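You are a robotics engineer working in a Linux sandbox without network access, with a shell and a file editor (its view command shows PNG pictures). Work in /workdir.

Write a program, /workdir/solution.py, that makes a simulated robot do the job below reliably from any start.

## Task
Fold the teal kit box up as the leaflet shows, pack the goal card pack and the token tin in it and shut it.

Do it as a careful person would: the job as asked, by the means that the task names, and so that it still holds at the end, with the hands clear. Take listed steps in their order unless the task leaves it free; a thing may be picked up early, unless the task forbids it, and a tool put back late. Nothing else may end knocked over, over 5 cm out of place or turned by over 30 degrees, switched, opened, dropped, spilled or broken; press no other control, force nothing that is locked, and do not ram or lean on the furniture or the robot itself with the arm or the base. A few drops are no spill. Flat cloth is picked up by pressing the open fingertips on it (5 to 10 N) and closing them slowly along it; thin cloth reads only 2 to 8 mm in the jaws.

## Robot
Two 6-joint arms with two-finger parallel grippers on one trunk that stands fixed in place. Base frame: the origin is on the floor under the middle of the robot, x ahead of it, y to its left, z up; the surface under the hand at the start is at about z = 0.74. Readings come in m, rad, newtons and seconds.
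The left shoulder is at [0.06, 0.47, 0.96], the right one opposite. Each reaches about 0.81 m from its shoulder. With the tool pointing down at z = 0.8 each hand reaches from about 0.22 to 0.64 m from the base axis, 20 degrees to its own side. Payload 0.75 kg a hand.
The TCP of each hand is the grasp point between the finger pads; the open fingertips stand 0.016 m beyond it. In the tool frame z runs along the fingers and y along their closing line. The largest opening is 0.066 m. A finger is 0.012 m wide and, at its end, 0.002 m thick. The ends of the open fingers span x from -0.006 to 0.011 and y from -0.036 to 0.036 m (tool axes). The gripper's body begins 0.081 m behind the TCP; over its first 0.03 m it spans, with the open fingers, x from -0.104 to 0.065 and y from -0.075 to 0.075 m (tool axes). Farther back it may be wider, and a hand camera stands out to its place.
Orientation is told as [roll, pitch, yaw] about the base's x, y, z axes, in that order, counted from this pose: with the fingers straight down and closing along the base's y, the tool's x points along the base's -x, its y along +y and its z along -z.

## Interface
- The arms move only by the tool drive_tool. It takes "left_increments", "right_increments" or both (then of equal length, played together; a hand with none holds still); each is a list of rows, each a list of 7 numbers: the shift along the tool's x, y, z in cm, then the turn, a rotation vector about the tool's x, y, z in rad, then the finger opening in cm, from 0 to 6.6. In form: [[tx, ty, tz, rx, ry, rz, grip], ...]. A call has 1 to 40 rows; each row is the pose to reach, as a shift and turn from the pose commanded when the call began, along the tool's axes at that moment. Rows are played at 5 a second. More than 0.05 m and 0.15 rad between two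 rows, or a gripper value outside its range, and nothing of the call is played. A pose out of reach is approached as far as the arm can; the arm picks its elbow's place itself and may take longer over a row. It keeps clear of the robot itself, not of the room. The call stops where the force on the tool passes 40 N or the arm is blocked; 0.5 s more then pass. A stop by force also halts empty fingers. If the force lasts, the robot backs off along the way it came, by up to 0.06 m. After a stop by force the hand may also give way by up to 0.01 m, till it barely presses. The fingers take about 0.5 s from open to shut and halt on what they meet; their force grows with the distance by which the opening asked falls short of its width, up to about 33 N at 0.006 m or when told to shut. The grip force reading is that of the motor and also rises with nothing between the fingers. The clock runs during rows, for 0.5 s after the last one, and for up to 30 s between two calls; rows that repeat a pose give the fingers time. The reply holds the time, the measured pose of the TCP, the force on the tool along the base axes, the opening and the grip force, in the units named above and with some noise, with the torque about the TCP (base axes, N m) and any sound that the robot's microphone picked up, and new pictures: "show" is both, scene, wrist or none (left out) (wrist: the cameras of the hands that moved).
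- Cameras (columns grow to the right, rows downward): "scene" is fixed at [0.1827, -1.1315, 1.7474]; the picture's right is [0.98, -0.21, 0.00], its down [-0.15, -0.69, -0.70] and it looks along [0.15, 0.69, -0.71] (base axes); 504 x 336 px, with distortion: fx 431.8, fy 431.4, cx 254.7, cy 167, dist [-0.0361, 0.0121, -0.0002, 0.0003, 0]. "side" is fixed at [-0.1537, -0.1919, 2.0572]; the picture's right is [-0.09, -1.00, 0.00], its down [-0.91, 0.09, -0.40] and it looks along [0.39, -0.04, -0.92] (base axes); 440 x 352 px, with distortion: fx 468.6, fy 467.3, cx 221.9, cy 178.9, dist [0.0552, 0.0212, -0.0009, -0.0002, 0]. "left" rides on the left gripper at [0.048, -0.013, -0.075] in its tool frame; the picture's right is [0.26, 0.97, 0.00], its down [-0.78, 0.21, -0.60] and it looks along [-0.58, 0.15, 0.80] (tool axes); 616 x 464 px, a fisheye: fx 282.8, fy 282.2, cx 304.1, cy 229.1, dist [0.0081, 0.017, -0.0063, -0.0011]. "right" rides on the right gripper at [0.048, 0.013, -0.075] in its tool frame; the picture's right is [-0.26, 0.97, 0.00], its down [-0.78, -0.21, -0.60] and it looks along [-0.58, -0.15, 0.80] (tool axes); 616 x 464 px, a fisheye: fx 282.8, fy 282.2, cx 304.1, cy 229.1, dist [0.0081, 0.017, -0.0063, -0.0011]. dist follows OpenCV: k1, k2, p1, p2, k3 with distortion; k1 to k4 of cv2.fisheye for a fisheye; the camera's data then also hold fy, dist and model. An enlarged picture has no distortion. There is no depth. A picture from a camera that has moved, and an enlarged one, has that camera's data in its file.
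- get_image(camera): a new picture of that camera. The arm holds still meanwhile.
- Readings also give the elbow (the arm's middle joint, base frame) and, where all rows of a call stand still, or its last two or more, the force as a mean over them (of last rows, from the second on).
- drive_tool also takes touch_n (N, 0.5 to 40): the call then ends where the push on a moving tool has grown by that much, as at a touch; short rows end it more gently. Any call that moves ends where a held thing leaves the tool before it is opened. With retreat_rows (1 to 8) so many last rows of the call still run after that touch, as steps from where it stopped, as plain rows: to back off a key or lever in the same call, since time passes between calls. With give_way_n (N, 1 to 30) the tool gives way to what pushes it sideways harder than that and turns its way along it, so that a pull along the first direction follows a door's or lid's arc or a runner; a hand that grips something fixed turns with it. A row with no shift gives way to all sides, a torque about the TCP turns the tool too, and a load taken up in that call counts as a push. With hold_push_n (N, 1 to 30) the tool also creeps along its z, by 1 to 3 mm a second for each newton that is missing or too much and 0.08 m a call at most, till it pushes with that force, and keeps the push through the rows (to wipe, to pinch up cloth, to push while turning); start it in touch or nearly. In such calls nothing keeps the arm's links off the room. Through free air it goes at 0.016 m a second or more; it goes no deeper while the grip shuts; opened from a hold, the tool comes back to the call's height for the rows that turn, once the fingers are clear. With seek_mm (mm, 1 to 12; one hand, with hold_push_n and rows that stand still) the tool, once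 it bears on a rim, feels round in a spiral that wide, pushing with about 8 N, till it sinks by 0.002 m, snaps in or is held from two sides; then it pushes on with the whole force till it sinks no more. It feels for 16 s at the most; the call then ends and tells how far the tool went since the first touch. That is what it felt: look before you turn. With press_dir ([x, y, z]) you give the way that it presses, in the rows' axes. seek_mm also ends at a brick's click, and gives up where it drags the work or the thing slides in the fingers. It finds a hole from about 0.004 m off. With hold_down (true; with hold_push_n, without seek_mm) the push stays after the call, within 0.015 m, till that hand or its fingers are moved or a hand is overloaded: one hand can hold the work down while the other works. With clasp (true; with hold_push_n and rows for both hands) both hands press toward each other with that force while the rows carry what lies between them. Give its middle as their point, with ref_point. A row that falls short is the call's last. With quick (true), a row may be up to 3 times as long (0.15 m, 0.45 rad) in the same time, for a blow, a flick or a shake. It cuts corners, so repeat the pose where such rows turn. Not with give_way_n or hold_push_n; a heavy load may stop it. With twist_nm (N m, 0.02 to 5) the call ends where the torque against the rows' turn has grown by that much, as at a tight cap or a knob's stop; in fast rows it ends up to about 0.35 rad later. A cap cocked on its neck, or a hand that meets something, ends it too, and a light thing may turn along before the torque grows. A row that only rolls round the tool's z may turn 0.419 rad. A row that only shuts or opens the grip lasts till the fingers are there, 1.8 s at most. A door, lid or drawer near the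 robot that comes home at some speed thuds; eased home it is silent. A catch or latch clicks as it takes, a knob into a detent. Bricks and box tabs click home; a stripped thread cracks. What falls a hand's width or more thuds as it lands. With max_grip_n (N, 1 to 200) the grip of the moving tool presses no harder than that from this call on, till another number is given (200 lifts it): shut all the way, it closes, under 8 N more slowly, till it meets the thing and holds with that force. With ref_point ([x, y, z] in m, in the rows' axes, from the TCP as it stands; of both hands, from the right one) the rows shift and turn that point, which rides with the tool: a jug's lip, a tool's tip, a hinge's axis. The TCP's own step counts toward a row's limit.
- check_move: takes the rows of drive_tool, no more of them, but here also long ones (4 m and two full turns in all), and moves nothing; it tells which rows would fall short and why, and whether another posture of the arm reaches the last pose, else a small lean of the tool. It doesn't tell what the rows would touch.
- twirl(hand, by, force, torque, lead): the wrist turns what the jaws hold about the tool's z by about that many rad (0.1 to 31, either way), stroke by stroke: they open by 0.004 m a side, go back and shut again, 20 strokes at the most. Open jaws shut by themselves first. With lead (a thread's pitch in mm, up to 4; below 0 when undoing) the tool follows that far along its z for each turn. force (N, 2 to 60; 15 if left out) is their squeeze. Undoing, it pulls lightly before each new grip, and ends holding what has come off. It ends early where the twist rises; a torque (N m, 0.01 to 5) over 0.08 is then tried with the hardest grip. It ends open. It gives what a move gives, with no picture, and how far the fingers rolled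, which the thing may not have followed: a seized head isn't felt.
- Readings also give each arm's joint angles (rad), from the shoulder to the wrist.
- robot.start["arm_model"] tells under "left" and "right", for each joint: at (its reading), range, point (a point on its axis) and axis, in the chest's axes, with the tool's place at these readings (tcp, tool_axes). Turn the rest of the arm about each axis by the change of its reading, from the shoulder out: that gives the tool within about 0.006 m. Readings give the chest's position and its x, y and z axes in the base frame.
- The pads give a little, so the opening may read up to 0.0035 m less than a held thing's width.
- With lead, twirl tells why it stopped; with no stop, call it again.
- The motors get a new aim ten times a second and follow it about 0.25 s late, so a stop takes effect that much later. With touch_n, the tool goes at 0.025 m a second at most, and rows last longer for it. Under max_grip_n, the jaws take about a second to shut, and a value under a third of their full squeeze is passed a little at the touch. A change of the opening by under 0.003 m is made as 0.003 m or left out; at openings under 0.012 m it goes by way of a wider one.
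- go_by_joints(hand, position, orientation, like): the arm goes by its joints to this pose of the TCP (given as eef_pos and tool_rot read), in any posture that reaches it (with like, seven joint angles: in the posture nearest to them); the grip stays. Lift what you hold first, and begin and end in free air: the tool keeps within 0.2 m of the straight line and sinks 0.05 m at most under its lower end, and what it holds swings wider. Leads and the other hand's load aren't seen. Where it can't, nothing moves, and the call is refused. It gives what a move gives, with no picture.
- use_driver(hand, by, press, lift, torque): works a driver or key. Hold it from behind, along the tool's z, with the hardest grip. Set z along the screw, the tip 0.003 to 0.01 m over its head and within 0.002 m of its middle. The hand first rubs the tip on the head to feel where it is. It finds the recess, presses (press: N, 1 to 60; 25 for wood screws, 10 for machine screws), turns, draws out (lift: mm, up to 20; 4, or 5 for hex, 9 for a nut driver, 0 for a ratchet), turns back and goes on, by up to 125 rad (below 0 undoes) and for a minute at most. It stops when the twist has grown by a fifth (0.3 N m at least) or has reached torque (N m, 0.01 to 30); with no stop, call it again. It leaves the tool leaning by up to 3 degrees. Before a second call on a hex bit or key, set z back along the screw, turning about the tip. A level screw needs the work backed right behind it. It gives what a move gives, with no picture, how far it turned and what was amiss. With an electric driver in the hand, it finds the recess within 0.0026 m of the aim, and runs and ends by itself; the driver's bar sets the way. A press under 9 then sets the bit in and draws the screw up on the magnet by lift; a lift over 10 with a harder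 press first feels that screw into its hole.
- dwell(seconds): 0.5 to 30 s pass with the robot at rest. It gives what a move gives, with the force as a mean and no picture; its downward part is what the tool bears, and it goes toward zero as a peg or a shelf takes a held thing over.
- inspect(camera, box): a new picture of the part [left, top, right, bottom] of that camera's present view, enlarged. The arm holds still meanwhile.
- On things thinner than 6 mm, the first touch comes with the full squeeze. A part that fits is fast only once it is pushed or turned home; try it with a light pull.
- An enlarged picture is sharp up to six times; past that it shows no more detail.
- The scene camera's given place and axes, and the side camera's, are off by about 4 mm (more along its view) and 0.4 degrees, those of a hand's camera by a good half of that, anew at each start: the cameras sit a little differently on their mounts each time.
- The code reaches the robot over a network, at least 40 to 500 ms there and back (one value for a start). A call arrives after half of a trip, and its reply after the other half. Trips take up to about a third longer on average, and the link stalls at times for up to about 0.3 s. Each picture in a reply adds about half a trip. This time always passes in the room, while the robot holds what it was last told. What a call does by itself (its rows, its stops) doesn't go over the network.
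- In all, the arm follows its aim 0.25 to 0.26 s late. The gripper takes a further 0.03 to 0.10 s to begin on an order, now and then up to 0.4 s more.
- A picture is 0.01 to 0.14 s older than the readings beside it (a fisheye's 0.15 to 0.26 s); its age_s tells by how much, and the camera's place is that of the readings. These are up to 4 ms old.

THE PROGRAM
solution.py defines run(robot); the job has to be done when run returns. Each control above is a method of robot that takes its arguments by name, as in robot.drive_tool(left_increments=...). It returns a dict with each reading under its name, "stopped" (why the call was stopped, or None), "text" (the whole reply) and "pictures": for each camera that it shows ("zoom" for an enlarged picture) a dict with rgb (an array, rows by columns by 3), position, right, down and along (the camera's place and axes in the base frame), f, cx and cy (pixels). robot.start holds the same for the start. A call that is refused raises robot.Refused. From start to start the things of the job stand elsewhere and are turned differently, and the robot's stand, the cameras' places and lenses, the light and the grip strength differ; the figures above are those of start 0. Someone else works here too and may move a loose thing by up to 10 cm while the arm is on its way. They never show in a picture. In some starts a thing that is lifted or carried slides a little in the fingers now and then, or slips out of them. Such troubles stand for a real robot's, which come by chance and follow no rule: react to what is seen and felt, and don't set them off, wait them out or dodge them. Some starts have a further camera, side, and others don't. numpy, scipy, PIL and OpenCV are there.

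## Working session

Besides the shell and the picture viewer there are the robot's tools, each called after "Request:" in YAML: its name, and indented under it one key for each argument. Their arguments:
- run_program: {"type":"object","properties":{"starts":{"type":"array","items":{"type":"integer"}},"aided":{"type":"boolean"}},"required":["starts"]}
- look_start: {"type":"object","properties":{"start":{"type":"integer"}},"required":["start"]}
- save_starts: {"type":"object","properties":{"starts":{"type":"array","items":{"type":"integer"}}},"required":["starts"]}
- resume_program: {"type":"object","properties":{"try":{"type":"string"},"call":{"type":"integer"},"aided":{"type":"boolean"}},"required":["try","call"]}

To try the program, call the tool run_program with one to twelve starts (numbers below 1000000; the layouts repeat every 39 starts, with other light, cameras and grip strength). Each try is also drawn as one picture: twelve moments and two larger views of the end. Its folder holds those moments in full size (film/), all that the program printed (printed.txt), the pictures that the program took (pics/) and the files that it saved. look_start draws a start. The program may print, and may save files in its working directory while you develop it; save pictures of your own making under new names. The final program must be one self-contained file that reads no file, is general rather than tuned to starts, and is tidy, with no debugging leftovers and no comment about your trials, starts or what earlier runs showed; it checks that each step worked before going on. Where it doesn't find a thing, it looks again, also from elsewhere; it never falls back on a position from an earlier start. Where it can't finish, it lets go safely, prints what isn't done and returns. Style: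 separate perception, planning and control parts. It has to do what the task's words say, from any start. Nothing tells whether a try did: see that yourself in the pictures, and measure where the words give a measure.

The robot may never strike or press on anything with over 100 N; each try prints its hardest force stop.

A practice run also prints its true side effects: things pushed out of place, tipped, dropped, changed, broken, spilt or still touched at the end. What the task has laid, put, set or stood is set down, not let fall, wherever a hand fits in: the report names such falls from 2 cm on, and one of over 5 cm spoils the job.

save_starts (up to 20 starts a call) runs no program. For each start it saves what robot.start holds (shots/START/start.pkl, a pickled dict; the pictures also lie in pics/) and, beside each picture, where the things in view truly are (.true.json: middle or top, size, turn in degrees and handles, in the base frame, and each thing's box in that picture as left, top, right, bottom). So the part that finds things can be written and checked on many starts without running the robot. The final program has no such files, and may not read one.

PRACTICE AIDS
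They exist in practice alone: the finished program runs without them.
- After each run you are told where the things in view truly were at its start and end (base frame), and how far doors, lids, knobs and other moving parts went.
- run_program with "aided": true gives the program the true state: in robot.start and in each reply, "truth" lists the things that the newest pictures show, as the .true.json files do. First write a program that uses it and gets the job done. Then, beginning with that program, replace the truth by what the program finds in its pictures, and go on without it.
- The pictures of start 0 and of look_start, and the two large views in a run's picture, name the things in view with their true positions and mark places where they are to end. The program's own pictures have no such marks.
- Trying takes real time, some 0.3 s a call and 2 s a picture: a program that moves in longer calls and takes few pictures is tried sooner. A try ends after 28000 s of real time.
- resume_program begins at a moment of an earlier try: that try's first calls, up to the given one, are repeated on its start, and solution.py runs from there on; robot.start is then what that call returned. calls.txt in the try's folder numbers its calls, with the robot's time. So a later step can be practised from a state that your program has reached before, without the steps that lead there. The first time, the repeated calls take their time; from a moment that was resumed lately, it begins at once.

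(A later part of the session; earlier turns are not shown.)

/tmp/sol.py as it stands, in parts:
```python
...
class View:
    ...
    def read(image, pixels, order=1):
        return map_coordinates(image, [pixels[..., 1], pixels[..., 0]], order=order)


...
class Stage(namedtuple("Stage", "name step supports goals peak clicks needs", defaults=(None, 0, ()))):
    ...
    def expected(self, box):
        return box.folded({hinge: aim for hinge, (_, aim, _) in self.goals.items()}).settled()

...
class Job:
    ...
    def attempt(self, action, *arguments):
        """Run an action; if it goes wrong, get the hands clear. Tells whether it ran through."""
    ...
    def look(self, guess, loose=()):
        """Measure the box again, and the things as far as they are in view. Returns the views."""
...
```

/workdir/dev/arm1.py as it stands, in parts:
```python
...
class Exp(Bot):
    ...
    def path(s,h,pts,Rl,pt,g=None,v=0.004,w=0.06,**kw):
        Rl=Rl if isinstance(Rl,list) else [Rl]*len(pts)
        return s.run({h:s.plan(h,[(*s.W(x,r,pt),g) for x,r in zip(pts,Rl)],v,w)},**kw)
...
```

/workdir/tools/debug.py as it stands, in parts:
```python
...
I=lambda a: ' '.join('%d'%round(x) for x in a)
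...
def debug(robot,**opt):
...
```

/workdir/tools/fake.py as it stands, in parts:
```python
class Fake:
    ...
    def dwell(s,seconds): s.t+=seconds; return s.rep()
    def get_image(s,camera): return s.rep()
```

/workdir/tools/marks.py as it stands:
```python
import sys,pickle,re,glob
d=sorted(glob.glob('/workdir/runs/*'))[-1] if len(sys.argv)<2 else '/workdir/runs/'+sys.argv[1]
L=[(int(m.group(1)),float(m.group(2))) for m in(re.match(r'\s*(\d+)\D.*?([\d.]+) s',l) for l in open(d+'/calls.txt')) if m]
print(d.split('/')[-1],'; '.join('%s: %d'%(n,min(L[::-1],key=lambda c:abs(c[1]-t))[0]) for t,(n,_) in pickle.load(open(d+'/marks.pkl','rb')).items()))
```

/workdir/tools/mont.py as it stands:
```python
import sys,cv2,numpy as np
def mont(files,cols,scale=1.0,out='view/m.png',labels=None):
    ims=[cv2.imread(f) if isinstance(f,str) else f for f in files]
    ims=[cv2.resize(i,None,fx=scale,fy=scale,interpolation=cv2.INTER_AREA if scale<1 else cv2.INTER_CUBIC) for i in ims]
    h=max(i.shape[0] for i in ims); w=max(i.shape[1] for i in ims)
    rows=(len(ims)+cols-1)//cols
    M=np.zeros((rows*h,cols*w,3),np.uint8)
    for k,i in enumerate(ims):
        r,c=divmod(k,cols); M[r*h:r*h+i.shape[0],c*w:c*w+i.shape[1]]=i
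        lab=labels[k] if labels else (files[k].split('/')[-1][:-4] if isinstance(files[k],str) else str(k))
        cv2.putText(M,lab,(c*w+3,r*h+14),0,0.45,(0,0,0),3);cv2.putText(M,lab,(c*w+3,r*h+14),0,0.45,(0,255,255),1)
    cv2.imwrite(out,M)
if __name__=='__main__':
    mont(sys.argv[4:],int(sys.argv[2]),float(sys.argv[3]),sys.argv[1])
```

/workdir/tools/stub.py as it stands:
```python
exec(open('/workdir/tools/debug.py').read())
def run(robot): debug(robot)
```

View /workdir/view/m.png

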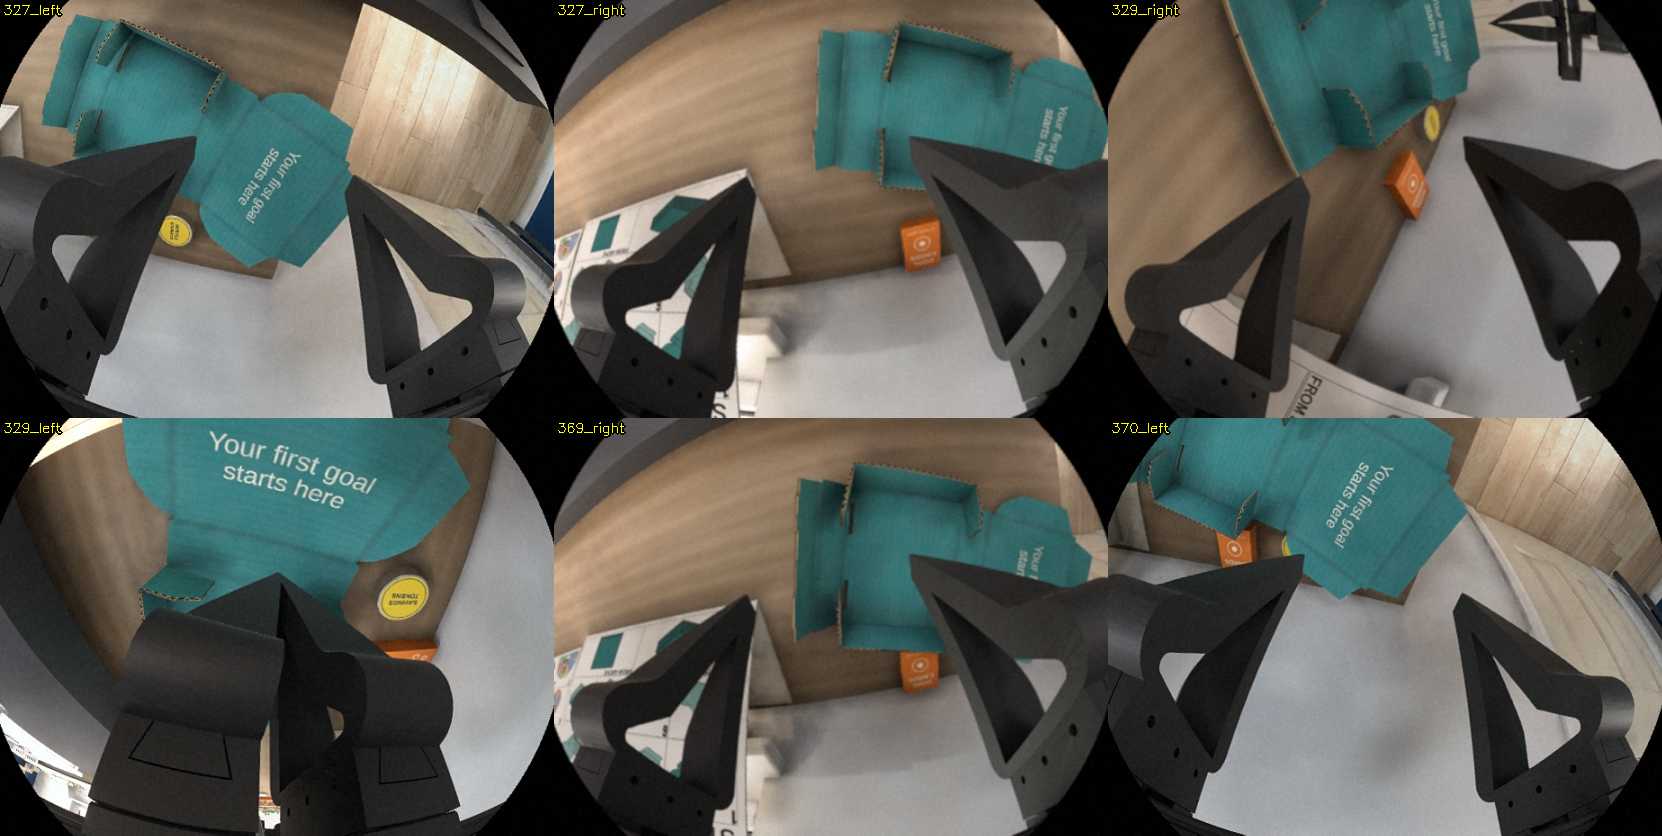

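```bash
cd /workdir && for s in 14 13; do echo == $s; grep -n "act m" runs/083_start$s/out.txt | head -4 | tr '\n' ' '; grep "see" runs/083_start$s/out.txt | head -5 | cut -c1-120;  awk '/fold_side/{c++} c>=1 && c<=3' runs/083_start$s/trace.txt | head -19 | cut -c1-170; done; python3 tools/marks.py 083_start14 | cut -c1-300
```

```text
== 14
11:  act m7 more 0 16:  act m27 more 0 18:  act m22 more 20 20:  act m7 more 40   85 see (289 -20 -38) moved (-3 0 1) true(286 -21 -38 z1 t0) s93
  115 see (289 -20 -38) moved (0 0 0) true(286 -21 -38 z1 t0) s92
  141 see (347 88 -3) moved (13 -2 -3) true(345 87 -3 z1 t0) s96
  172 see (347 87 -3) moved (-1 -1 0) true(345 86 -3 z1 t0) lid=29/29 s96
  196 see (307 122 -20) moved (1 0 -2) true(305 122 -19 z1 t0) s96
56 201.8 fold_side l(0 140 110)e(-2 0 -1)f(0 0 0)w0 F(-2 0 1)g24 r(143 -94 110)e(-1 0 0)f(0 0 0)w66 F(0 0 2)g0
57 206.2 reach_under l(0 154 7)e(-1 -1 -2)f(0 0 -2)w0 F(1 -2 4)g24
58 209.9 reach_under r(122 -58 8)e(1 0 -1)f(0 0 0)w66 F(-3 -9 3)g0
59 212.8 reach_under l(0 140 75)e(1 -1 0)f(0 0 0)w0 F(-1 0 -5)g24
60 217.2 fold_side l(-29 24 2)e(-1 -1 -1)f(0 0 -21)w52 F(3 -3 22)g0
61 218.7 swing r(115 -58 8)e(6 -2 -3)f(-1 0 3)w66 F(8 8 -11)g0 l(-29 24 2)e(-1 -1 -1)f(1 0 -21)w52 F(0 -2 26)g0
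62 220.1 swing r(112 -58 16)e(6 -3 -4)f(-3 0 4)w66 F(10 8 -12)g0 l(-29 24 2)e(-2 -1 -1)f(2 0 -21)w52 F(1 -5 27)g0
63 221.6 swing r(107 -58 23)e(2 -2 -1)f(-5 -1 5)w66 F(10 4 -10)g0 l(-29 24 2)e(-2 0 -1)f(2 0 -21)w52 F(-3 -1 28)g0
64 223.1 swing r(100 -58 28)e(-12 4 7)f(-6 0 4)w66 F(8 3 -4)g0 l(-29 24 2)e(-2 0 -1)f(3 0 -21)w52 F(-4 -4 24)g1
65 224.3 swing r(93 -58 32)e(-5 3 6)f(-5 1 0)w57 F(11 8 -4)g0 l(-29 24 2)e(-2 0 -1)f(3 -1 -21)w52 F(-4 -2 25)g1
66 225.7 swing r(84 -58 33)e(3 -1 2)f(-5 2 -4)w48 F(12 6 -3)g0 l(-29 24 2)e(-2 0 -1)f(3 -1 -21)w52 F(-2 -2 26)g1
67 227.3 swing r(76 -58 32)e(8 -4 0)f(-5 2 -6)w44 F(12 4 -2)g0 l(-29 24 2)e(-2 0 -1)f(3 -1 -21)w52 F(-4 0 26)g1
68 228.7 swing r(68 -58 29)e(12 -2 3)f(-5 5 -9)w44 F(10 4 -1)g0 l(-29 24 2)e(-2 0 -1)f(3 -2 -21)w52 F(-3 0 12)g1
69 230.5 swing r(65 -58 27)e(23 -2 6)f(-5 4 -10)w45 F(3 3 0)g0 l(-29 24 2)e(-2 0 -1)f(3 -2 -21)w52 F(0 0 2)g1
70 231.7 swing r(62 -58 24)e(18 -8 -12)f(-5 4 -11)w45 F(3 1 3)g0 l(-29 24 2)e(-2 -1 -1)f(3 -2 -21)w52 F(1 -1 1)g0
71 233.0 swing r(60 -58 21)e(19 -6 -10)f(-6 4 -8)w45 F(4 1 1)g1 l(-29 24 2)e(-2 0 0)f(3 -2 -21)w52 F(-3 1 2)g1
72 234.0 swing r(60 -58 21)e(16 -6 -10)f(-8 3 -5)w45 F(3 -3 0)g1 l(-29 24 2)e(-2 1 0)f(4 -2 -21)w52 F(-1 1 5)g1
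73 236.8 overfold r(98 -58 29)e(50 -7 5)f(0 0 0)w63 F(-4 -6 4)g0 l(-29 24 2)e(-3 3 0)f(0 0 -21)w51 F(0 0 2)g0
74 239.7 fold_side l(-29 24 92)e(6 -6 16)f(0 0 0)w52 F(-1 0 -5)g0 r(125 -58 110)e(47 -11 8)f(0 0 0)w63 F(1 0 -4)g0
== 13
5:  act m25 more 0 10:  act m16 more 0 17:  act m4 more 0 21:  act m4 more 0   66 see (353 48 -6) moved (5 -4 0) true(358 49 -5 z1 t0) s97
  95 see (353 49 -6) moved (0 0 0) true(358 50 -6 z1 t0) lid=29/29 s97
  118 see (313 36 -16) moved (7 -2 2) true(317 36 -15 z1 t0) s97
  165 see (312 39 -16) moved (-1 4 0) true(317 40 -16 z1 t0) Fs=82/81 Fbe=-8/-8 s96
  189 see (381 -38 18) moved (1 2 0) true(386 -37 18 z1 t0) s96
37 123.3 fold_side l(0 140 110)e(-1 1 -2)f(0 0 0)w0 F(-1 1 2)g20 r(143 -94 110)e(-2 -2 0)f(0 0 0)w65 F(0 0 3)g0
38 127.4 reach_under l(0 154 7)e(-2 -1 -2)f(0 0 -2)w0 F(0 -1 4)g20
39 130.9 reach_under r(122 -58 8)e(0 -1 0)f(0 0 0)w65 F(-4 -5 4)g0
40 133.6 reach_under l(0 140 75)e(1 1 0)f(0 0 0)w0 F(0 0 -4)g20
41 137.9 fold_side l(-29 24 2)e(-1 0 1)f(0 0 -21)w51 F(1 -2 24)g0
42 139.2 swing r(115 -58 8)e(3 -2 -4)f(-1 0 3)w66 F(10 8 -11)g0 l(-29 24 2)e(-2 0 0)f(1 0 -21)w51 F(1 -4 26)g0
43 140.5 swing r(112 -58 16)e(3 -4 -6)f(-3 0 4)w66 F(10 5 -13)g1 l(-29 24 2)e(-2 0 1)f(2 0 -21)w51 F(-4 -1 26)g0
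44 141.8 swing r(107 -58 23)e(0 -3 -2)f(-5 -1 6)w66 F(10 3 -14)g0 l(-29 24 2)e(-2 0 0)f(2 0 -21)w51 F(-3 -3 26)g0
45 143.1 swing r(100 -58 28)e(-2 0 1)f(-5 0 5)w66 F(11 3 -10)g0 l(-29 24 2)e(-2 1 0)f(3 0 -21)w51 F(-2 0 30)g0
46 144.2 swing r(93 -58 32)e(-7 6 11)f(-6 1 3)w56 F(11 5 -4)g0 l(-29 24 2)e(-2 1 0)f(3 -1 -21)w52 F(-4 0 26)g1
47 145.6 swing r(84 -58 33)e(-1 2 5)f(-5 3 -4)w47 F(10 4 -1)g0 l(-29 24 2)e(-2 1 1)f(2 -1 -21)w52 F(-3 1 27)g2
48 146.9 swing r(76 -58 32)e(7 -2 0)f(-4 3 -8)w47 F(11 4 -1)g0 l(-29 24 2)e(-2 1 1)f(2 -2 -21)w52 F(-2 0 29)g1
49 148.2 swing r(68 -58 29)e(15 -5 0)f(-4 4 -10)w47 F(14 4 0)g0 l(-29 24 2)e(-2 1 1)f(2 -2 -21)w52 F(-3 2 29)g1
50 149.3 swing r(65 -58 27)e(4 -2 2)f(-5 4 -10)w47 F(11 5 2)g0 l(-29 24 2)e(-2 1 0)f(2 -2 -21)w52 F(-5 3 27)g1
51 150.5 swing r(62 -58 24)e(5 -1 1)f(-4 4 -11)w45 F(8 0 13)g0 l(-29 24 2)e(-2 1 0)f(2 -2 -21)w52 F(-5 4 26)g1
52 151.6 swing r(60 -58 21)e(7 -1 3)f(-4 4 -12)w45 F(11 2 17)g0 l(-29 24 2)e(-2 1 0)f(2 -2 -21)w52 F(-3 3 28)g0
53 152.5 swing r(60 -58 21)e(7 -1 3)f(-4 4 -12)w45 F(10 2 16)g0 l(-29 24 2)e(-2 1 0)f(2 -2 -21)w52 F(-1 0 28)g1
54 155.0 overfold r(98 -58 29)e(0 -1 0)f(0 0 0)w63 F(-5 -6 4)g0 l(-29 24 2)e(-2 1 0)f(0 0 -21)w52 F(1 -3 25)g0
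55 157.7 fold_side l(-29 24 92)e(0 -2 -1)f(0 0 0)w51 F(0 1 -4)g0 r(125 -58 110)e(1 -1 1)f(0 0 0)w63 F(1 1 -5)g0
083_start14 0 shift: 11; 0 shift: 21; 0 act: 39; 1 raise the far side: 46; 1 act: 55; 1 act: 76; 1 act: 94; 1 act: 118; 1 act: 126; 2 raise the near side: 144; 2 act: 150; 2 act: 170; 3 turn in the far back ear: 186; 3 act: 192; 4 turn in the near back ear: 211; 4 act: 217; 5 act: 236; 6 turn in the
```

```bash
cd /workdir && cat > solution.py <<'E'
exec(open('/workdir/tools/debug.py').read())
def probe(job):
    st=STAGES[job.finished]; job.hands.work=job.box
    call=job.hands.call
    def loud(control,**a):
        call(control,**a); r=job.hands.reply
        print('--',job.hands.robot.n,len(a.get('right_increments',a.get('left_increments',[]))),repr(r['stopped']),[l[:260] for l in r['text'].split('\n') if not l.startswith(('left_','right_','chest','t:'))], I(r['left_force']), I(r['right_force']))
    job.hands.call=loud
    job.attempt(st.act,job.hands,0); job.look(st.expected(job.box),st.goals)
def run(robot): debug(robot,resume='083',first=probe)
E
```

```text
(no output)
```

Request:
resume_program:
  try: "083_start14"
  call: 55
  aided: true

```text
start 14: the program ran to its end; ended at 255 s after 21 calls; force stops 0; side effects: none; picture: runs/084_start14/film.png
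truly, at the start (base frame, m): teal kit box middle [0.29, -0.021, 0.741], turned -39.0 degrees; goal card pack middle [0.545, 0.061, 0.749], turned -17.0 degrees; teal kit box inside top [0.291, -0.019, 0.743], turned -39.0 degrees; token tin middle [0.529, 0.213, 0.749], turned 48.0 degrees; teal kit box lid flap middle [0.455, 0.186, 0.741], turned to 0.0 degrees (shut 90.0, open 0.0); teal kit box left lid wing middle [0.33, 0.183, 0.741], turned to 0.0 degrees (shut 90.0, open 0.0); teal kit box lid middle [0.403, 0.121, 0.741], turned to 0.0 degrees (shut 90.0, open 0.0); teal kit box front wall middle [0.231, -0.094, 0.741], turned to -0.0 degrees (shut 90.0, open 0.0); teal kit box wall top middle [0.216, -0.113, 0.741], turned to -0.0 degrees (shut 90.0, open 0.0); teal kit box right side middle [0.372, -0.087, 0.741], turned to 0.0 degrees (shut 90.0, open 0.0); teal kit box right front ear middle [0.312, -0.161, 0.741], turned to -0.0 degrees (shut 90.0, open 0.0); teal kit box inner wall middle [0.2, -0.132, 0.741], turned to 0.0 degrees (shut 90.0, open 0.0); teal kit box left side middle [0.207, 0.045, 0.741], turned to 0.0 degrees (shut 90.0, open 0.0); teal kit box back wall middle [0.348, 0.052, 0.741], turned to -0.0 degrees (shut 90.0, open 0.0); teal kit box left front ear middle [0.148, -0.029, 0.741], turned to -0.0 degrees (shut 90.0, open 0.0); teal kit box right lid wing middle [0.479, 0.063, 0.741], turned to 0.0 degrees (shut 90.0, open 0.0)
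truly, at the end (base frame, m): teal kit box middle [0.303, 0.125, 0.742], turned -19.0 degrees; goal card pack middle [0.356, -0.332, 0.749], turned 0.0 degrees; teal kit box inside top [0.303, 0.127, 0.743], turned -19.0 degrees; token tin middle [0.581, 0.099, 0.749], turned 47.0 degrees; teal kit box lid flap middle [0.386, 0.366, 0.796], turned to 1.4 degrees (shut 90.0, open 0.0); teal kit box lid middle [0.36, 0.293, 0.766], turned to 21.1 degrees (shut 90.0, open 0.0); teal kit box right front ear middle [0.356, 0.006, 0.762], turned to -6.1 degrees (shut 90.0, open 0.0); teal kit box left lid wing middle [0.271, 0.326, 0.767], turned to 0.1 degrees (shut 90.0, open 0.0); teal kit box right side middle [0.384, 0.097, 0.763], turned to 83.1 degrees (shut 90.0, open 0.0); teal kit box right lid wing middle [0.451, 0.264, 0.767], turned to 0.1 degrees (shut 90.0, open 0.0); teal kit box back wall middle [0.333, 0.214, 0.742], turned to -0.0 degrees (shut 90.0, open 0.0); teal kit box right back ear middle [0.419, 0.183, 0.762], turned to -10.6 degrees (shut 90.0, open 0.0); teal kit box front wall middle [0.272, 0.037, 0.742], turned to 0.5 degrees (shut 90.0, open 0.0); teal kit box wall top middle [0.264, 0.014, 0.742], turned to 0.4 degrees (shut 90.0, open 0.0); teal kit box inner wall middle [0.256, -0.009, 0.743], turned to 1.1 degrees (shut 90.0, open 0.0); teal kit box left back ear middle [0.233, 0.247, 0.742], turned to 1.3 degrees (shut 90.0, open 0.0)
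truly, parts that move: teal kit box lid flap turns from 90 (shut) to 0 (open) degrees: 0 at the start, 0 to 1.5 on the way, 1.4 at the end; teal kit box left lid wing turns from 90 (shut) to 0 (open) degrees: 0 at the start, 0 to 0.1 on the way, 0.1 at the end; teal kit box lid turns from 90 (shut) to 0 (open) degrees: 0 at the start, 0 to 29.2 on the way, 21.1 at the end; teal kit box front wall turns from 90 (shut) to 0 (open) degrees: -0 at the start, -2.3 to 0.5 on the way, 0.5 at the end; teal kit box wall top turns from 90 (shut) to 0 (open) degrees: -0 at the start, -0 to 0.4 on the way, 0.4 at the end; teal kit box right side turns from 90 (shut) to 0 (open) degrees: 0 at the start, 0 to 145.1 on the way, 83.1 at the end; teal kit box right front ear turns from 90 (shut) to 0 (open) degrees: -0 at the start, -20.8 to 24.4 on the way, -6.1 at the end; teal kit box inner wall turns from 90 (shut) to 0 (open) degrees: 0 at the start, 0 to 1.4 on the way, 1.1 at the end
```

```bash
cd /workdir && cut -c1-330 runs/084_start14/out.txt | head -40; tail -16 runs/084_start14/trace.txt | cut -c1-150
```

```text
  act m27 more 0
-- 1 19 None ["left joints allow a turn about the tool's z of: [1.571, -4.363]", "right joints allow a turn about the tool's z of: [3.316, -2.793]"] -2 1 2 2 1 3
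-- 2 15 None ["left joints allow a turn about the tool's z of: [1.571, -4.538]"] 2 -2 4 1 1 2
-- 3 14 None ["right joints allow a turn about the tool's z of: [3.491, -2.618]"] 1 -1 4 -6 -6 3
-- 4 10 None ["left joints allow a turn about the tool's z of: [1.571, -4.363]"] 0 0 -6 -4 -5 3
-- 5 18 None ["left joints allow a turn about the tool's z of: [1.222, -4.712]"] 0 -4 22 -6 -6 2
-- 6 3 None ["left joints allow a turn about the tool's z of: [1.222, -4.712]", "right joints allow a turn about the tool's z of: [3.491, -2.618]"] 1 -3 27 12 6 -13
-- 7 3 None ["left joints allow a turn about the tool's z of: [1.222, -4.712]", "right joints allow a turn about the tool's z of: [3.491, -2.618]"] -2 -2 24 12 5 -13
-- 8 3 None ["left joints allow a turn about the tool's z of: [1.222, -4.712]", "right joints allow a turn about the tool's z of: [3.316, -2.618]"] -2 0 26 12 1 -10
-- 9 3 None ["left joints allow a turn about the tool's z of: [1.222, -4.712]", "right joints allow a turn about the tool's z of: [3.316, -2.618]"] -3 -1 25 8 2 -5
-- 10 2 None ["left joints allow a turn about the tool's z of: [1.222, -4.712]", "right joints allow a turn about the tool's z of: [3.491, -2.618]"] -2 -1 26 12 4 -5
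-- 11 3 None ["left joints allow a turn about the tool's z of: [1.222, -4.712]", "right joints allow a turn about the tool's z of: [3.491, -2.618]"] -3 1 24 12 2 -3
-- 12 3 None ["left joints allow a turn about the tool's z of: [1.222, -4.712]", "right joints allow a turn about the tool's z of: [3.491, -2.443]"] -3 2 29 11 0 -2
-- 13 3 None ["left joints allow a turn about the tool's z of: [1.222, -4.712]", "right joints allow a turn about the tool's z of: [3.491, -2.443]"] -2 3 30 14 2 0
-- 14 2 None ["left joints allow a turn about the tool's z of: [1.222, -4.712]", "right joints allow a turn about the tool's z of: [3.491, -2.443]"] -3 5 25 10 2 2
-- 15 2 None ["left joints allow a turn about the tool's z of: [1.222, -4.712]", "right joints allow a turn about the tool's z of: [3.491, -2.443]"] 0 1 26 5 -3 17
-- 16 2 None ["left joints allow a turn about the tool's z of: [1.222, -4.712]", "right joints allow a turn about the tool's z of: [3.491, -2.443]"] 1 0 27 6 -1 17
-- 17 1 None ["left joints allow a turn about the tool's z of: [1.222, -4.712]", "right joints allow a turn about the tool's z of: [3.491, -2.443]"] 2 -1 25 5 -4 20
-- 18 9 None ["left joints allow a turn about the tool's z of: [1.222, -4.712]", "right joints allow a turn about the tool's z of: [3.491, -2.618]"] 0 -3 24 -6 -6 4
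-- 19 10 None ["left joints allow a turn about the tool's z of: [1.571, -4.538]", "right joints allow a turn about the tool's z of: [3.142, -2.793]"] 0 1 -5 0 1 -4
-- 20 21 None ["left joints allow a turn about the tool's z of: [3.665, -2.269]", "right joints allow a turn about the tool's z of: [1.745, -4.189]"] -4 2 -3 -6 -12 -3
-- 21 6 None ["left joints allow a turn about the tool's z of: [3.665, -2.269]", "right joints allow a turn about the tool's z of: [1.92, -4.189]"] -4 4 -1 -2 -5 1
  254 see (304 126 -19) moved (-3 4 0) true(303 125 -19 z1 t0) Fs=83/83 Fbe=1/-10 s94
DONE
t 254 wall 59 cpu 10 calls 21
6 225.1 swing r(115 -58 8)e(5 -2 -3)f(-1 0 3)w66 F(9 10 -13)g0 l(-29 24 2)e(-1 0 -1)f(1 0 -21)w52 F(2 -2 27)g0
7 226.6 swing r(112 -58 16)e(5 -3 -4)f(-3 0 4)w66 F(10 9 -13)g0 l(-29 24 2)e(-1 0 -1)f(2 0 -21)w52 F(-2 -3 24)g0
8 228.1 swing r(107 -58 23)e(1 -1 -1)f(-5 0 4)w66 F(11 5 -10)g0 l(-29 24 2)e(-1 1 -1)f(2 0 -21)w52 F(-2 -1 26)g0
9 229.7 swing r(100 -58 28)e(-10 4 8)f(-6 0 4)w66 F(7 5 -5)g0 l(-29 24 2)e(-1 1 -1)f(3 0 -21)w52 F(-2 -2 25)g1
10 231.0 swing r(93 -58 32)e(-5 2 5)f(-5 1 0)w57 F(10 8 -5)g0 l(-29 24 2)e(-1 1 -1)f(3 -1 -21)w52 F(-1 -2 26)g1
11 232.5 swing r(84 -58 33)e(3 -2 0)f(-5 2 -4)w48 F(11 6 -3)g0 l(-29 24 2)e(-1 1 -1)f(3 -1 -21)w52 F(-3 -1 24)g1
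12 234.1 swing r(76 -58 32)e(11 -4 -2)f(-5 3 -6)w45 F(10 4 -2)g0 l(-29 24 2)e(-1 1 -1)f(2 -2 -21)w52 F(-4 1 29)g1
13 235.6 swing r(68 -58 29)e(16 -3 1)f(-5 5 -8)w44 F(13 7 0)g0 l(-29 24 2)e(-1 1 0)f(3 -2 -21)w52 F(-2 2 30)g2
14 236.9 swing r(65 -58 27)e(-1 1 6)f(-6 5 -9)w44 F(9 5 2)g0 l(-29 24 2)e(-1 1 -1)f(3 -2 -21)w52 F(-4 3 25)g1
15 238.2 swing r(62 -58 24)e(-1 1 4)f(-4 4 -11)w43 F(6 -1 17)g0 l(-29 24 2)e(-1 1 -1)f(2 -2 -21)w52 F(-1 1 26)g1
16 240.0 swing r(60 -58 21)e(3 2 6)f(-3 4 -12)w44 F(7 1 17)g0 l(-29 24 2)e(-1 1 -1)f(2 -2 -21)w52 F(1 1 27)g0
17 241.0 swing r(60 -58 21)e(3 2 6)f(-4 4 -12)w44 F(6 -2 20)g0 l(-29 24 2)e(-1 1 -1)f(2 -2 -21)w52 F(2 0 25)g1
18 243.7 overfold r(98 -58 29)e(0 0 0)f(0 0 0)w63 F(-4 -8 4)g0 l(-29 24 2)e(-1 1 -1)f(0 0 -21)w51 F(1 -3 24)g0
19 246.6 fold_side l(-29 24 92)e(1 0 1)f(0 0 0)w52 F(-1 1 -5)g0 r(125 -58 110)e(1 0 2)f(0 0 0)w63 F(-1 1 -4)g0
20 251.7 attempt l(273 272 215)e(1 1 0)f(0 0 0)w66 F(-4 2 -3)g0 r(273 12 215)e(0 0 0)f(0 0 0)w63 F(-6 -12 -3)g0
21 254.1 attempt l(341 272 215)e(0 0 0)f(0 0 0)w66 F(-4 4 -1)g0 r(341 12 215)e(0 1 2)f(0 0 0)w63 F(-2 -5 1)g0
```

```bash
cd /workdir && cat > solution.py <<'E'
def run(robot):
    r=robot.start
    print({k:v for k,v in r.items() if k not in('pictures','truth','arm_model','text')})
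    print(r.get('text'))
    robot.get_image(camera='scene'); robot.get_image(camera='left'); robot.get_image(camera='right')
    r=robot.dwell(seconds=1); print(r['text'])
E
```

```text
(no output)
```

Request:
resume_program:
  try: "083_start14"
  call: 68

```text
start 14: the program ran to its end; ended at 233 s after 4 calls; force stops 0; side effects: kit box is still touched; kit box right side is still touched; picture: runs/085_start14/film.png
truly, at the start (base frame, m): teal kit box middle [0.29, -0.021, 0.741], turned -39.0 degrees; goal card pack middle [0.545, 0.061, 0.749], turned -17.0 degrees; teal kit box inside top [0.291, -0.019, 0.743], turned -39.0 degrees; token tin middle [0.529, 0.213, 0.749], turned 48.0 degrees; teal kit box lid flap middle [0.455, 0.186, 0.741], turned to 0.0 degrees (shut 90.0, open 0.0); teal kit box left lid wing middle [0.33, 0.183, 0.741], turned to 0.0 degrees (shut 90.0, open 0.0); teal kit box lid middle [0.403, 0.121, 0.741], turned to 0.0 degrees (shut 90.0, open 0.0); teal kit box front wall middle [0.231, -0.094, 0.741], turned to -0.0 degrees (shut 90.0, open 0.0); teal kit box wall top middle [0.216, -0.113, 0.741], turned to -0.0 degrees (shut 90.0, open 0.0); teal kit box right side middle [0.372, -0.087, 0.741], turned to 0.0 degrees (shut 90.0, open 0.0); teal kit box right front ear middle [0.312, -0.161, 0.741], turned to -0.0 degrees (shut 90.0, open 0.0); teal kit box inner wall middle [0.2, -0.132, 0.741], turned to 0.0 degrees (shut 90.0, open 0.0); teal kit box left side middle [0.207, 0.045, 0.741], turned to 0.0 degrees (shut 90.0, open 0.0); teal kit box back wall middle [0.348, 0.052, 0.741], turned to -0.0 degrees (shut 90.0, open 0.0); teal kit box left front ear middle [0.148, -0.029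, 0.741], turned to -0.0 degrees (shut 90.0, open 0.0); teal kit box right lid wing middle [0.479, 0.063, 0.741], turned to 0.0 degrees (shut 90.0, open 0.0)
truly, at the end (base frame, m): teal kit box middle [0.303, 0.126, 0.741], turned -20.0 degrees; goal card pack middle [0.356, -0.332, 0.749], turned 0.0 degrees; teal kit box inside top [0.303, 0.127, 0.743], turned -20.0 degrees; token tin middle [0.581, 0.099, 0.749], turned 47.0 degrees; teal kit box right front ear middle [0.345, 0.009, 0.762], turned to 2.9 degrees (shut 90.0, open 0.0); teal kit box right side middle [0.378, 0.099, 0.763], turned to 99.2 degrees (shut 90.0, open 0.0); teal kit box back wall middle [0.334, 0.214, 0.741], turned to 0.0 degrees (shut 90.0, open 0.0); teal kit box left side middle [0.203, 0.161, 0.742], turned to 0.7 degrees (shut 90.0, open 0.0); teal kit box left back ear middle [0.235, 0.248, 0.742], turned to 1.4 degrees (shut 90.0, open 0.0); teal kit box front wall middle [0.271, 0.038, 0.742], turned to 0.5 degrees (shut 90.0, open 0.0); teal kit box wall top middle [0.263, 0.014, 0.742], turned to 0.3 degrees (shut 90.0, open 0.0); teal kit box right back ear middle [0.41, 0.186, 0.763], turned to -0.9 degrees (shut 90.0, open 0.0); teal kit box inner wall middle [0.255, -0.009, 0.743], turned to 1.0 degrees (shut 90.0, open 0.0); teal kit box left front ear middle [0.171, 0.072, 0.742], turned to 0.1 degrees (shut 90.0, open 0.0); teal kit box lid middle [0.362, 0.292, 0.765], turned to 21.0 degrees (shut 90.0, open 0.0); teal kit box left lid wing middle [0.273, 0.327, 0.766], turned to 0.1 degrees (shut 90.0, open 0.0)
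truly, parts that move: teal kit box lid flap turns from 90 (shut) to 0 (open) degrees: 0 at the start, 0 to 1.4 on the way, 1.4 at the end; teal kit box left lid wing turns from 90 (shut) to 0 (open) degrees: 0 at the start, 0 to 0.1 on the way, 0.1 at the end; teal kit box lid turns from 90 (shut) to 0 (open) degrees: 0 at the start, 0 to 25.7 on the way, 21 at the end; teal kit box front wall turns from 90 (shut) to 0 (open) degrees: -0 at the start, -2.2 to 0.5 on the way, 0.5 at the end; teal kit box wall top turns from 90 (shut) to 0 (open) degrees: -0 at the start, -0.1 to 0.7 on the way, 0.3 at the end; teal kit box right side turns from 90 (shut) to 0 (open) degrees: 0 at the start, 0 to 118.1 on the way, 99.2 at the end; teal kit box right front ear turns from 90 (shut) to 0 (open) degrees: -0 at the start, -0 to 24.2 on the way, 2.9 at the end; teal kit box inner wall turns from 90 (shut) to 0 (open) degrees: 0 at the start, 0 to 1.6 on the way, 1 at the end
, 'left_eef_pos': [0.2887, 0.1542, 0.764], 'left_tool_rot': [-0.012, -0.363, -1.861], 'left_force': [-2.4, -0.5, 12.3], 'left_ft_torque': [0.14, 0.02, 0.01], 'left_width': 0.0525, 'left_finger_force': 1.4, 'left_joint angles': [0.78, 0.466, 0.0, 2.091, 0.691, 0.524, -1.677], 'left_elbow': [0.1939, 0.338, 1.2009], 'right_eef_pos': [0.3717, 0.045, 0.803], 'right_tool_rot': [1.018, 0.044, 0.066], 'right_force': [10.6, 1.4, -0.3], 'right_ft_torque': [0.03, 0.04, 0.36], 'right_width': 0.0449, 'right_finger_force': 0.0, 'right_joint angles': [0.812, 0.833, 0.0, 1.513, 1.597, 0.696, -0.525], 'right_elbow': [0.24, -0.2799, 1.1179], "left joints allow a turn about the tool's z of": [1.222, -4.712], "right joints allow a turn about the tool's z of": [3.491, -2.443], 'chest position': [-0.0002, -0.0002, 0.96], 'chest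 axes': [[1.0, 0.0, 0.0002], [0.0, 1.0, 0.0002], [-0.0002, -0.0002, 1.0]]}
t: 228.7
left_eef_pos: [0.2887, 0.1542, 0.764]
left_tool_rot: [-0.012, -0.363, -1.861]
left_force: [-2.4, -0.5, 12.3]
left_ft_torque: [0.14, 0.02, 0.01]
left_width: 0.0525
left_finger_force: 1.4
left_joint angles: [0.78, 0.466, 0.0, 2.091, 0.691, 0.524, -1.677]
left_elbow: [0.1939, 0.338, 1.2009]
right_eef_pos: [0.3717, 0.045, 0.803]
right_tool_rot: [1.018, 0.044, 0.066]
right_force: [10.6, 1.4, -0.3]
right_ft_torque: [0.03, 0.04, 0.36]
right_width: 0.0449
right_finger_force: 0.0
right_joint angles: [0.812, 0.833, 0.0, 1.513, 1.597, 0.696, -0.525]
right_elbow: [0.24, -0.2799, 1.1179]
left joints allow a turn about the tool's z of: [1.222, -4.712]
right joints allow a turn about the tool's z of: [3.491, -2.443]
chest position: [-0.0002, -0.0002, 0.96]
chest axes: [[1.0, 0.0, 0.0002], [0.0, 1.0, 0.0002], [-0.0002, -0.0002, 1.0]]
t: 232.8
left_eef_pos: [0.2882, 0.1539, 0.7638]
left_tool_rot: [-0.014, -0.365, -1.862]
left_force: [0.0, 0.4, 1.3]
left_mean force: [0.28, -0.32, 1.78]
left_ft_torque: [0.08, 0.01, 0.0]
left_width: 0.0522
left_finger_force: 0.5
left_joint angles: [0.78, 0.466, 0.0, 2.093, 0.695, 0.524, -1.682]
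left_elbow: [0.1939, 0.338, 1.2009]
right_eef_pos: [0.3783, 0.0415, 0.8042]
right_tool_rot: [1.019, 0.045, 0.053]
right_force: [0.7, -1.8, 0.9]
right_mean force: [-0.03, -2.3, 0.94]
right_ft_torque: [0.03, -0.01, -0.03]
right_width: 0.0452
right_finger_force: 0.5
right_joint angles: [0.799, 0.831, 0.0, 1.513, 1.599, 0.696, -0.522]
right_elbow: [0.2421, -0.2819, 1.118]
chest position: [-0.0, -0.0001, 0.96]
chest axes: [[1.0, 0.0, 0.0], [0.0, 1.0, 0.0], [0.0, 0.0, 1.0]]
```

```bash
cd /workdir && cat > tools/resets.py <<'E'
import sys,re,glob,numpy as np
for d in sorted(sum((glob.glob('/workdir/runs/%s*'%a) for a in sys.argv[1:]),[])):
    try: L=open(d+'/trace.txt').read().split('\n')
    except: continue
    last=-9
    for i,l in enumerate(L):
        bad='STOP' in l
        for m in re.finditer(r'([lr])\(([^)]*)\)e\(([^)]*)\)f\(([^)]*)\)w(\d+) F\(([^)]*)\)',l):
            f,F,e=[np.array(m[k].split(),float) for k in(4,6,3)]
            if f[2]<-12 and F[2]<-f[2]*.62 and e[2]>-4 and (f[2]<-17 or F[2]<4): bad=True
        if bad:
            if i>last+1: print(d.split('/')[-1]); print('    ',L[i-1][:170]); print('  ->',l[:215])
            last=i
E
python3 tools/resets.py 083
```

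```text
083_start14
     67 227.3 swing r(76 -58 32)e(8 -4 0)f(-5 2 -6)w44 F(12 4 -2)g0 l(-29 24 2)e(-2 0 -1)f(3 -1 -21)w52 F(-4 0 26)g1
  -> 68 228.7 swing r(68 -58 29)e(12 -2 3)f(-5 5 -9)w44 F(10 4 -1)g0 l(-29 24 2)e(-2 0 -1)f(3 -2 -21)w52 F(-3 0 12)g1
083_start14
     78 257.5 reach_under r(122 -58 8)e(48 0 7)f(0 0 0)w63 F(-2 -6 5)g0
  -> 79 262.0 fold_side l(-29 24 2)e(-1 1 2)f(0 0 -21)w51 F(1 0 3)g0
083_start14
     96 301.8 reach_under r(122 -58 8)e(47 10 5)f(0 0 0)w63 F(0 -7 3)g0
  -> 97 306.3 fold_side l(-29 24 2)e(-1 1 3)f(0 0 -21)w51 F(2 0 3)g0
083_start14
     161 484.5 swing r(-84 -58 33)e(0 1 1)f(4 -3 1)w48 F(-12 -5 6)g0 l(29 24 2)e(-1 2 -1)f(-2 1 -21)w51 F(3 -4 23)g0
  -> 162 486.2 swing r(-76 -58 32)e(-6 7 0)f(3 -3 -1)w44 F(1 3 0)g0 l(29 24 2)e(-1 2 -1)f(-2 1 -21)w51 F(0 0 3)g0 STOP stopped in row 3 (left hand): th
083_start16
     89 297.4 swing r(89 -58 32)e(-3 1 4)f(-4 2 -2)w52 F(8 8 -3)g0 l(-29 24 2)e(-1 1 0)f(2 -1 -21)w52 F(-5 0 28)g0
  -> 90 299.3 swing r(80 -58 32)e(7 -1 4)f(-5 3 -6)w46 F(2 -1 0)g0 l(-29 24 2)e(-1 1 0)f(3 -2 -21)w52 F(-1 0 4)g0 STOP stopped in row 3 (left hand): th
083_start19
     46 157.1 swing r(68 -58 29)e(13 -3 2)f(-5 4 -10)w47 F(11 4 3)g0 l(-29 24 2)e(-1 1 0)f(2 -2 -21)w52 F(-6 4 29)g2
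  -> 47 158.5 swing r(65 -58 27)e(20 -6 4)f(-5 4 -11)w48 F(-1 -5 2)g0 l(-29 24 2)e(-1 0 0)f(3 -2 -21)w52 F(-1 1 5)g1 STOP stopped in row 2 (left hand): th
083_start3
     351 1051.5 transfer l(-1 1 12)e(1 2 0)f(0 0 0)w55 F(2 -5 3)g9
  -> 352 1053.7 transfer l(136 34 60)e(-123 -30 -34)f(0 0 0)w32 F(3 -7 2)g1 STOP stopped in row 5 (left hand): th
083_start7
     45 140.7 swing r(100 -58 28)e(1 -4 -2)f(-6 0 5)w66 F(17 3 -14)g1 l(-29 24 2)e(-3 0 1)f(3 0 -21)w52 F(-3 -3 28)g0
  -> 46 141.7 swing r(93 -58 32)e(9 -1 6)f(-7 1 4)w57 F(-6 -6 3)g0 l(-29 24 2)e(-4 -1 1)f(3 -1 -21)w52 F(-1 0 1)g0 STOP stopped in row 2 (left hand): th
083_start9
     91 276.9 swing r(89 -58 32)e(-3 2 5)f(-4 0 0)w53 F(6 9 -5)g0 l(-29 24 2)e(-2 0 -1)f(2 0 -21)w52 F(-2 -2 30)g0
  -> 92 278.4 swing r(80 -58 33)e(5 0 6)f(-5 0 -4)w46 F(2 -3 1)g0 l(-29 24 2)e(-2 0 -1)f(3 0 -21)w52 F(-3 1 5)g0 STOP stopped in row 3 (left hand): th
```

```bash
cd /workdir && cat > tools/loads.py <<'E'
import sys,re,glob,numpy as np
from collections import defaultdict
S=defaultdict(list); E=defaultdict(list)
for d in sorted(sum((glob.glob('/workdir/runs/%s*'%a) for a in sys.argv[1:]),[])):
    try: L=open(d+'/trace.txt').read().split('\n')
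    except: continue
    step=''
    for i,l in enumerate(L):
        if not l: continue
        n=l.split()[2]
        if n not in('swing','overfold','strain','reach_under','press','hold_lid','free_lid'): step=n
        for m in re.finditer(r'([lr])\(([^)]*)\)e\(([^)]*)\)f\(([^)]*)\)w(\d+) F\(([^)]*)\)',l):
            a,f,F,e=[np.array(m[k].split(),float) for k in(2,4,6,3)]
            if f[2]<-13: S[step,n,m[1],int(np.sign(a[0])) if step=='fold_side' else 0,int(f[2]) if f[2]%1==0 and f[2] in(-21,-14,-15,-17,-18,-25,-27,-28) else 0].append(np.linalg.norm(F))
            if n in('attempt','action') or (not f.any() and a[2]>75): E[n].append(np.linalg.norm(e))
for k,v in S.items():
    if len(v)>6: print(k,len(v),np.percentile(v,[10,50,90,100]).round())
for k,v in E.items(): print('free',k,len(v),np.percentile(v,[50,90,99,100]).round())
E
python3 tools/loads.py 083
```

```text
('slide', 'slide', 'l', 0, -17) 99 [ 9. 20. 25. 30.]
('slide', 'slide', 'r', 0, -17) 99 [10. 16. 25. 31.]
('crease_lid', 'crease_lid', 'r', 0, -14) 10 [13. 14. 17. 18.]
('fold_side', 'fold_side', 'l', -1, -21) 22 [19. 25. 28. 29.]
('fold_side', 'swing', 'l', -1, -21) 226 [ 3. 26. 30. 34.]
('fold_side', 'overfold', 'l', -1, -21) 18 [ 2. 24. 29. 31.]
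('fold_side', 'fold_side', 'l', 1, -21) 11 [19. 20. 24. 24.]
('fold_side', 'swing', 'l', 1, -21) 108 [20. 22. 24. 27.]
('fold_side', 'overfold', 'l', 1, -21) 10 [22. 24. 27. 28.]
('fold_ear', 'fold_ear', 'r', 0, -21) 20 [20. 22. 26. 28.]
('fold_ear', 'swing', 'r', 0, -21) 260 [20. 23. 26. 30.]
('fold_ear', 'overfold', 'r', 0, -21) 20 [21. 24. 26. 28.]
('fold_ear', 'fold_ear', 'l', 0, -21) 24 [21. 25. 28. 32.]
('fold_ear', 'swing', 'l', 0, -21) 272 [21. 24. 28. 32.]
('fold_ear', 'overfold', 'l', 0, -21) 24 [23. 25. 29. 31.]
('roll_front', 'roll_front', 'l', 0, -21) 50 [20. 23. 25. 27.]
('roll_front', 'swing', 'l', 0, -21) 40 [21. 22. 24. 26.]
('roll_front', 'strain', 'l', 0, -21) 30 [20. 23. 25. 25.]
('lock_front', 'press', 'l', 0, -18) 10 [19. 23. 26. 27.]
('lock_front', 'lock_front', 'l', 0, -18) 10 [19. 23. 26. 29.]
('fold_wing', 'hold_lid', 'r', 0, -21) 21 [18. 20. 24. 29.]
('fold_wing', 'swing', 'r', 0, -21) 252 [19. 22. 26. 32.]
('fold_wing', 'overfold', 'r', 0, -21) 21 [19. 22. 25. 27.]
('fold_wing', 'fold_wing', 'r', 0, -21) 21 [19. 21. 26. 28.]
('fold_flap', 'hold_lid', 'r', 0, -21) 9 [17. 20. 24. 28.]
('fold_flap', 'swing', 'r', 0, -21) 81 [20. 21. 26. 28.]
('fold_flap', 'overfold', 'r', 0, -21) 9 [20. 23. 24. 26.]
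('fold_flap', 'fold_flap', 'r', 0, -21) 9 [20. 22. 25. 25.]
('raise_back_wall', 'raise_back_wall', 'r', 0, -21) 18 [19. 23. 30. 31.]
('raise_back_wall', 'strain', 'r', 0, -21) 54 [23. 26. 31. 35.]
('shut_lid', 'shut_lid', 'r', 0, -15) 9 [16. 17. 19. 20.]
('lock_front', 'lock_front', 'l', 0, -25) 9 [18. 26. 28. 28.]
free attempt 1544 [ 1.  3. 10. 45.]
free action 362 [ 2.  3.  4. 22.]
free slide 42 [2. 4. 4. 5.]
free crease_lid 40 [2. 4. 7. 8.]
free fold_side 124 [ 2.  5. 49. 49.]
free tow 114 [ 2.  4.  8. 19.]
free fold_ear 176 [2. 3. 4. 5.]
free crease_inner_wall 42 [1. 2. 4. 4.]
free roll_front 20 [2. 3. 4. 4.]
free lock_front 42 [ 2.  5. 11. 12.]
free fold_wing 63 [2. 4. 5. 5.]
free free_lid 30 [2. 3. 5. 6.]
free fold_flap 27 [2. 3. 4. 5.]
free raise_back_wall 36 [2. 4. 4. 5.]
free transfer 33 [2. 3. 4. 4.]
free shut_lid 45 [2. 3. 4. 4.]
```

```bash
cd /workdir && ls runs/085_start14/pics runs/085_start14/film; python3 - <<'E'
import sys,glob,cv2; sys.path.insert(0,'tools')
from mont import mont
f=sorted(glob.glob('runs/085_start14/pics/*.png'))[-3:]
l=sorted(glob.glob('runs/085_start14/film/*.png'))[-1]
mont(f+[l],2,1.2)
E
grep -h "STOP\|Trying" runs/083_start{7,9,14,16,19}/out.txt | cut -c1-200
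```

```text
runs/085_start14/film:
00_194s.png
01_194s.png
02_206s.png
03_206s.png
04_217s.png
05_217s.png
06_229s.png
07_229s.png
08_230s.png
09_230s.png
10_233s.png
11_233s.png

runs/085_start14/pics:
096_scene.json
096_scene.png
097_left.json
097_left.png
098_right.json
098_right.png
Trying again: stopped in row 2 (left hand): the force on the tool passed its limit at 40 N (the readings are from after the stop); the commanded pose is now the measured one
Trying again: stopped in row 3 (left hand): the force on the tool passed its limit at 40 N (the readings are from after the stop); the commanded pose is now the measured one
Trying again: the token tin may have moved
Trying again: the box may have moved
Trying again: stopped in row 3 (left hand): the force on the tool passed its limit at 40 N (the readings are from after the stop); the commanded pose is now the measured one
Trying again: stopped in row 3 (left hand): the force on the tool passed its limit at 48 N (the readings are from after the stop); the commanded pose is now the measured one
Trying again: the box may have moved
Trying again: the box may have moved
Trying again: the box may have moved
Trying again: the goal card pack may have moved
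Trying again: stopped in row 2 (left hand): the force on the tool passed its limit at 40 N (the readings are from after the stop); the commanded pose is now the measured one
Trying again: the box may have moved
Trying again: the box may have moved
```

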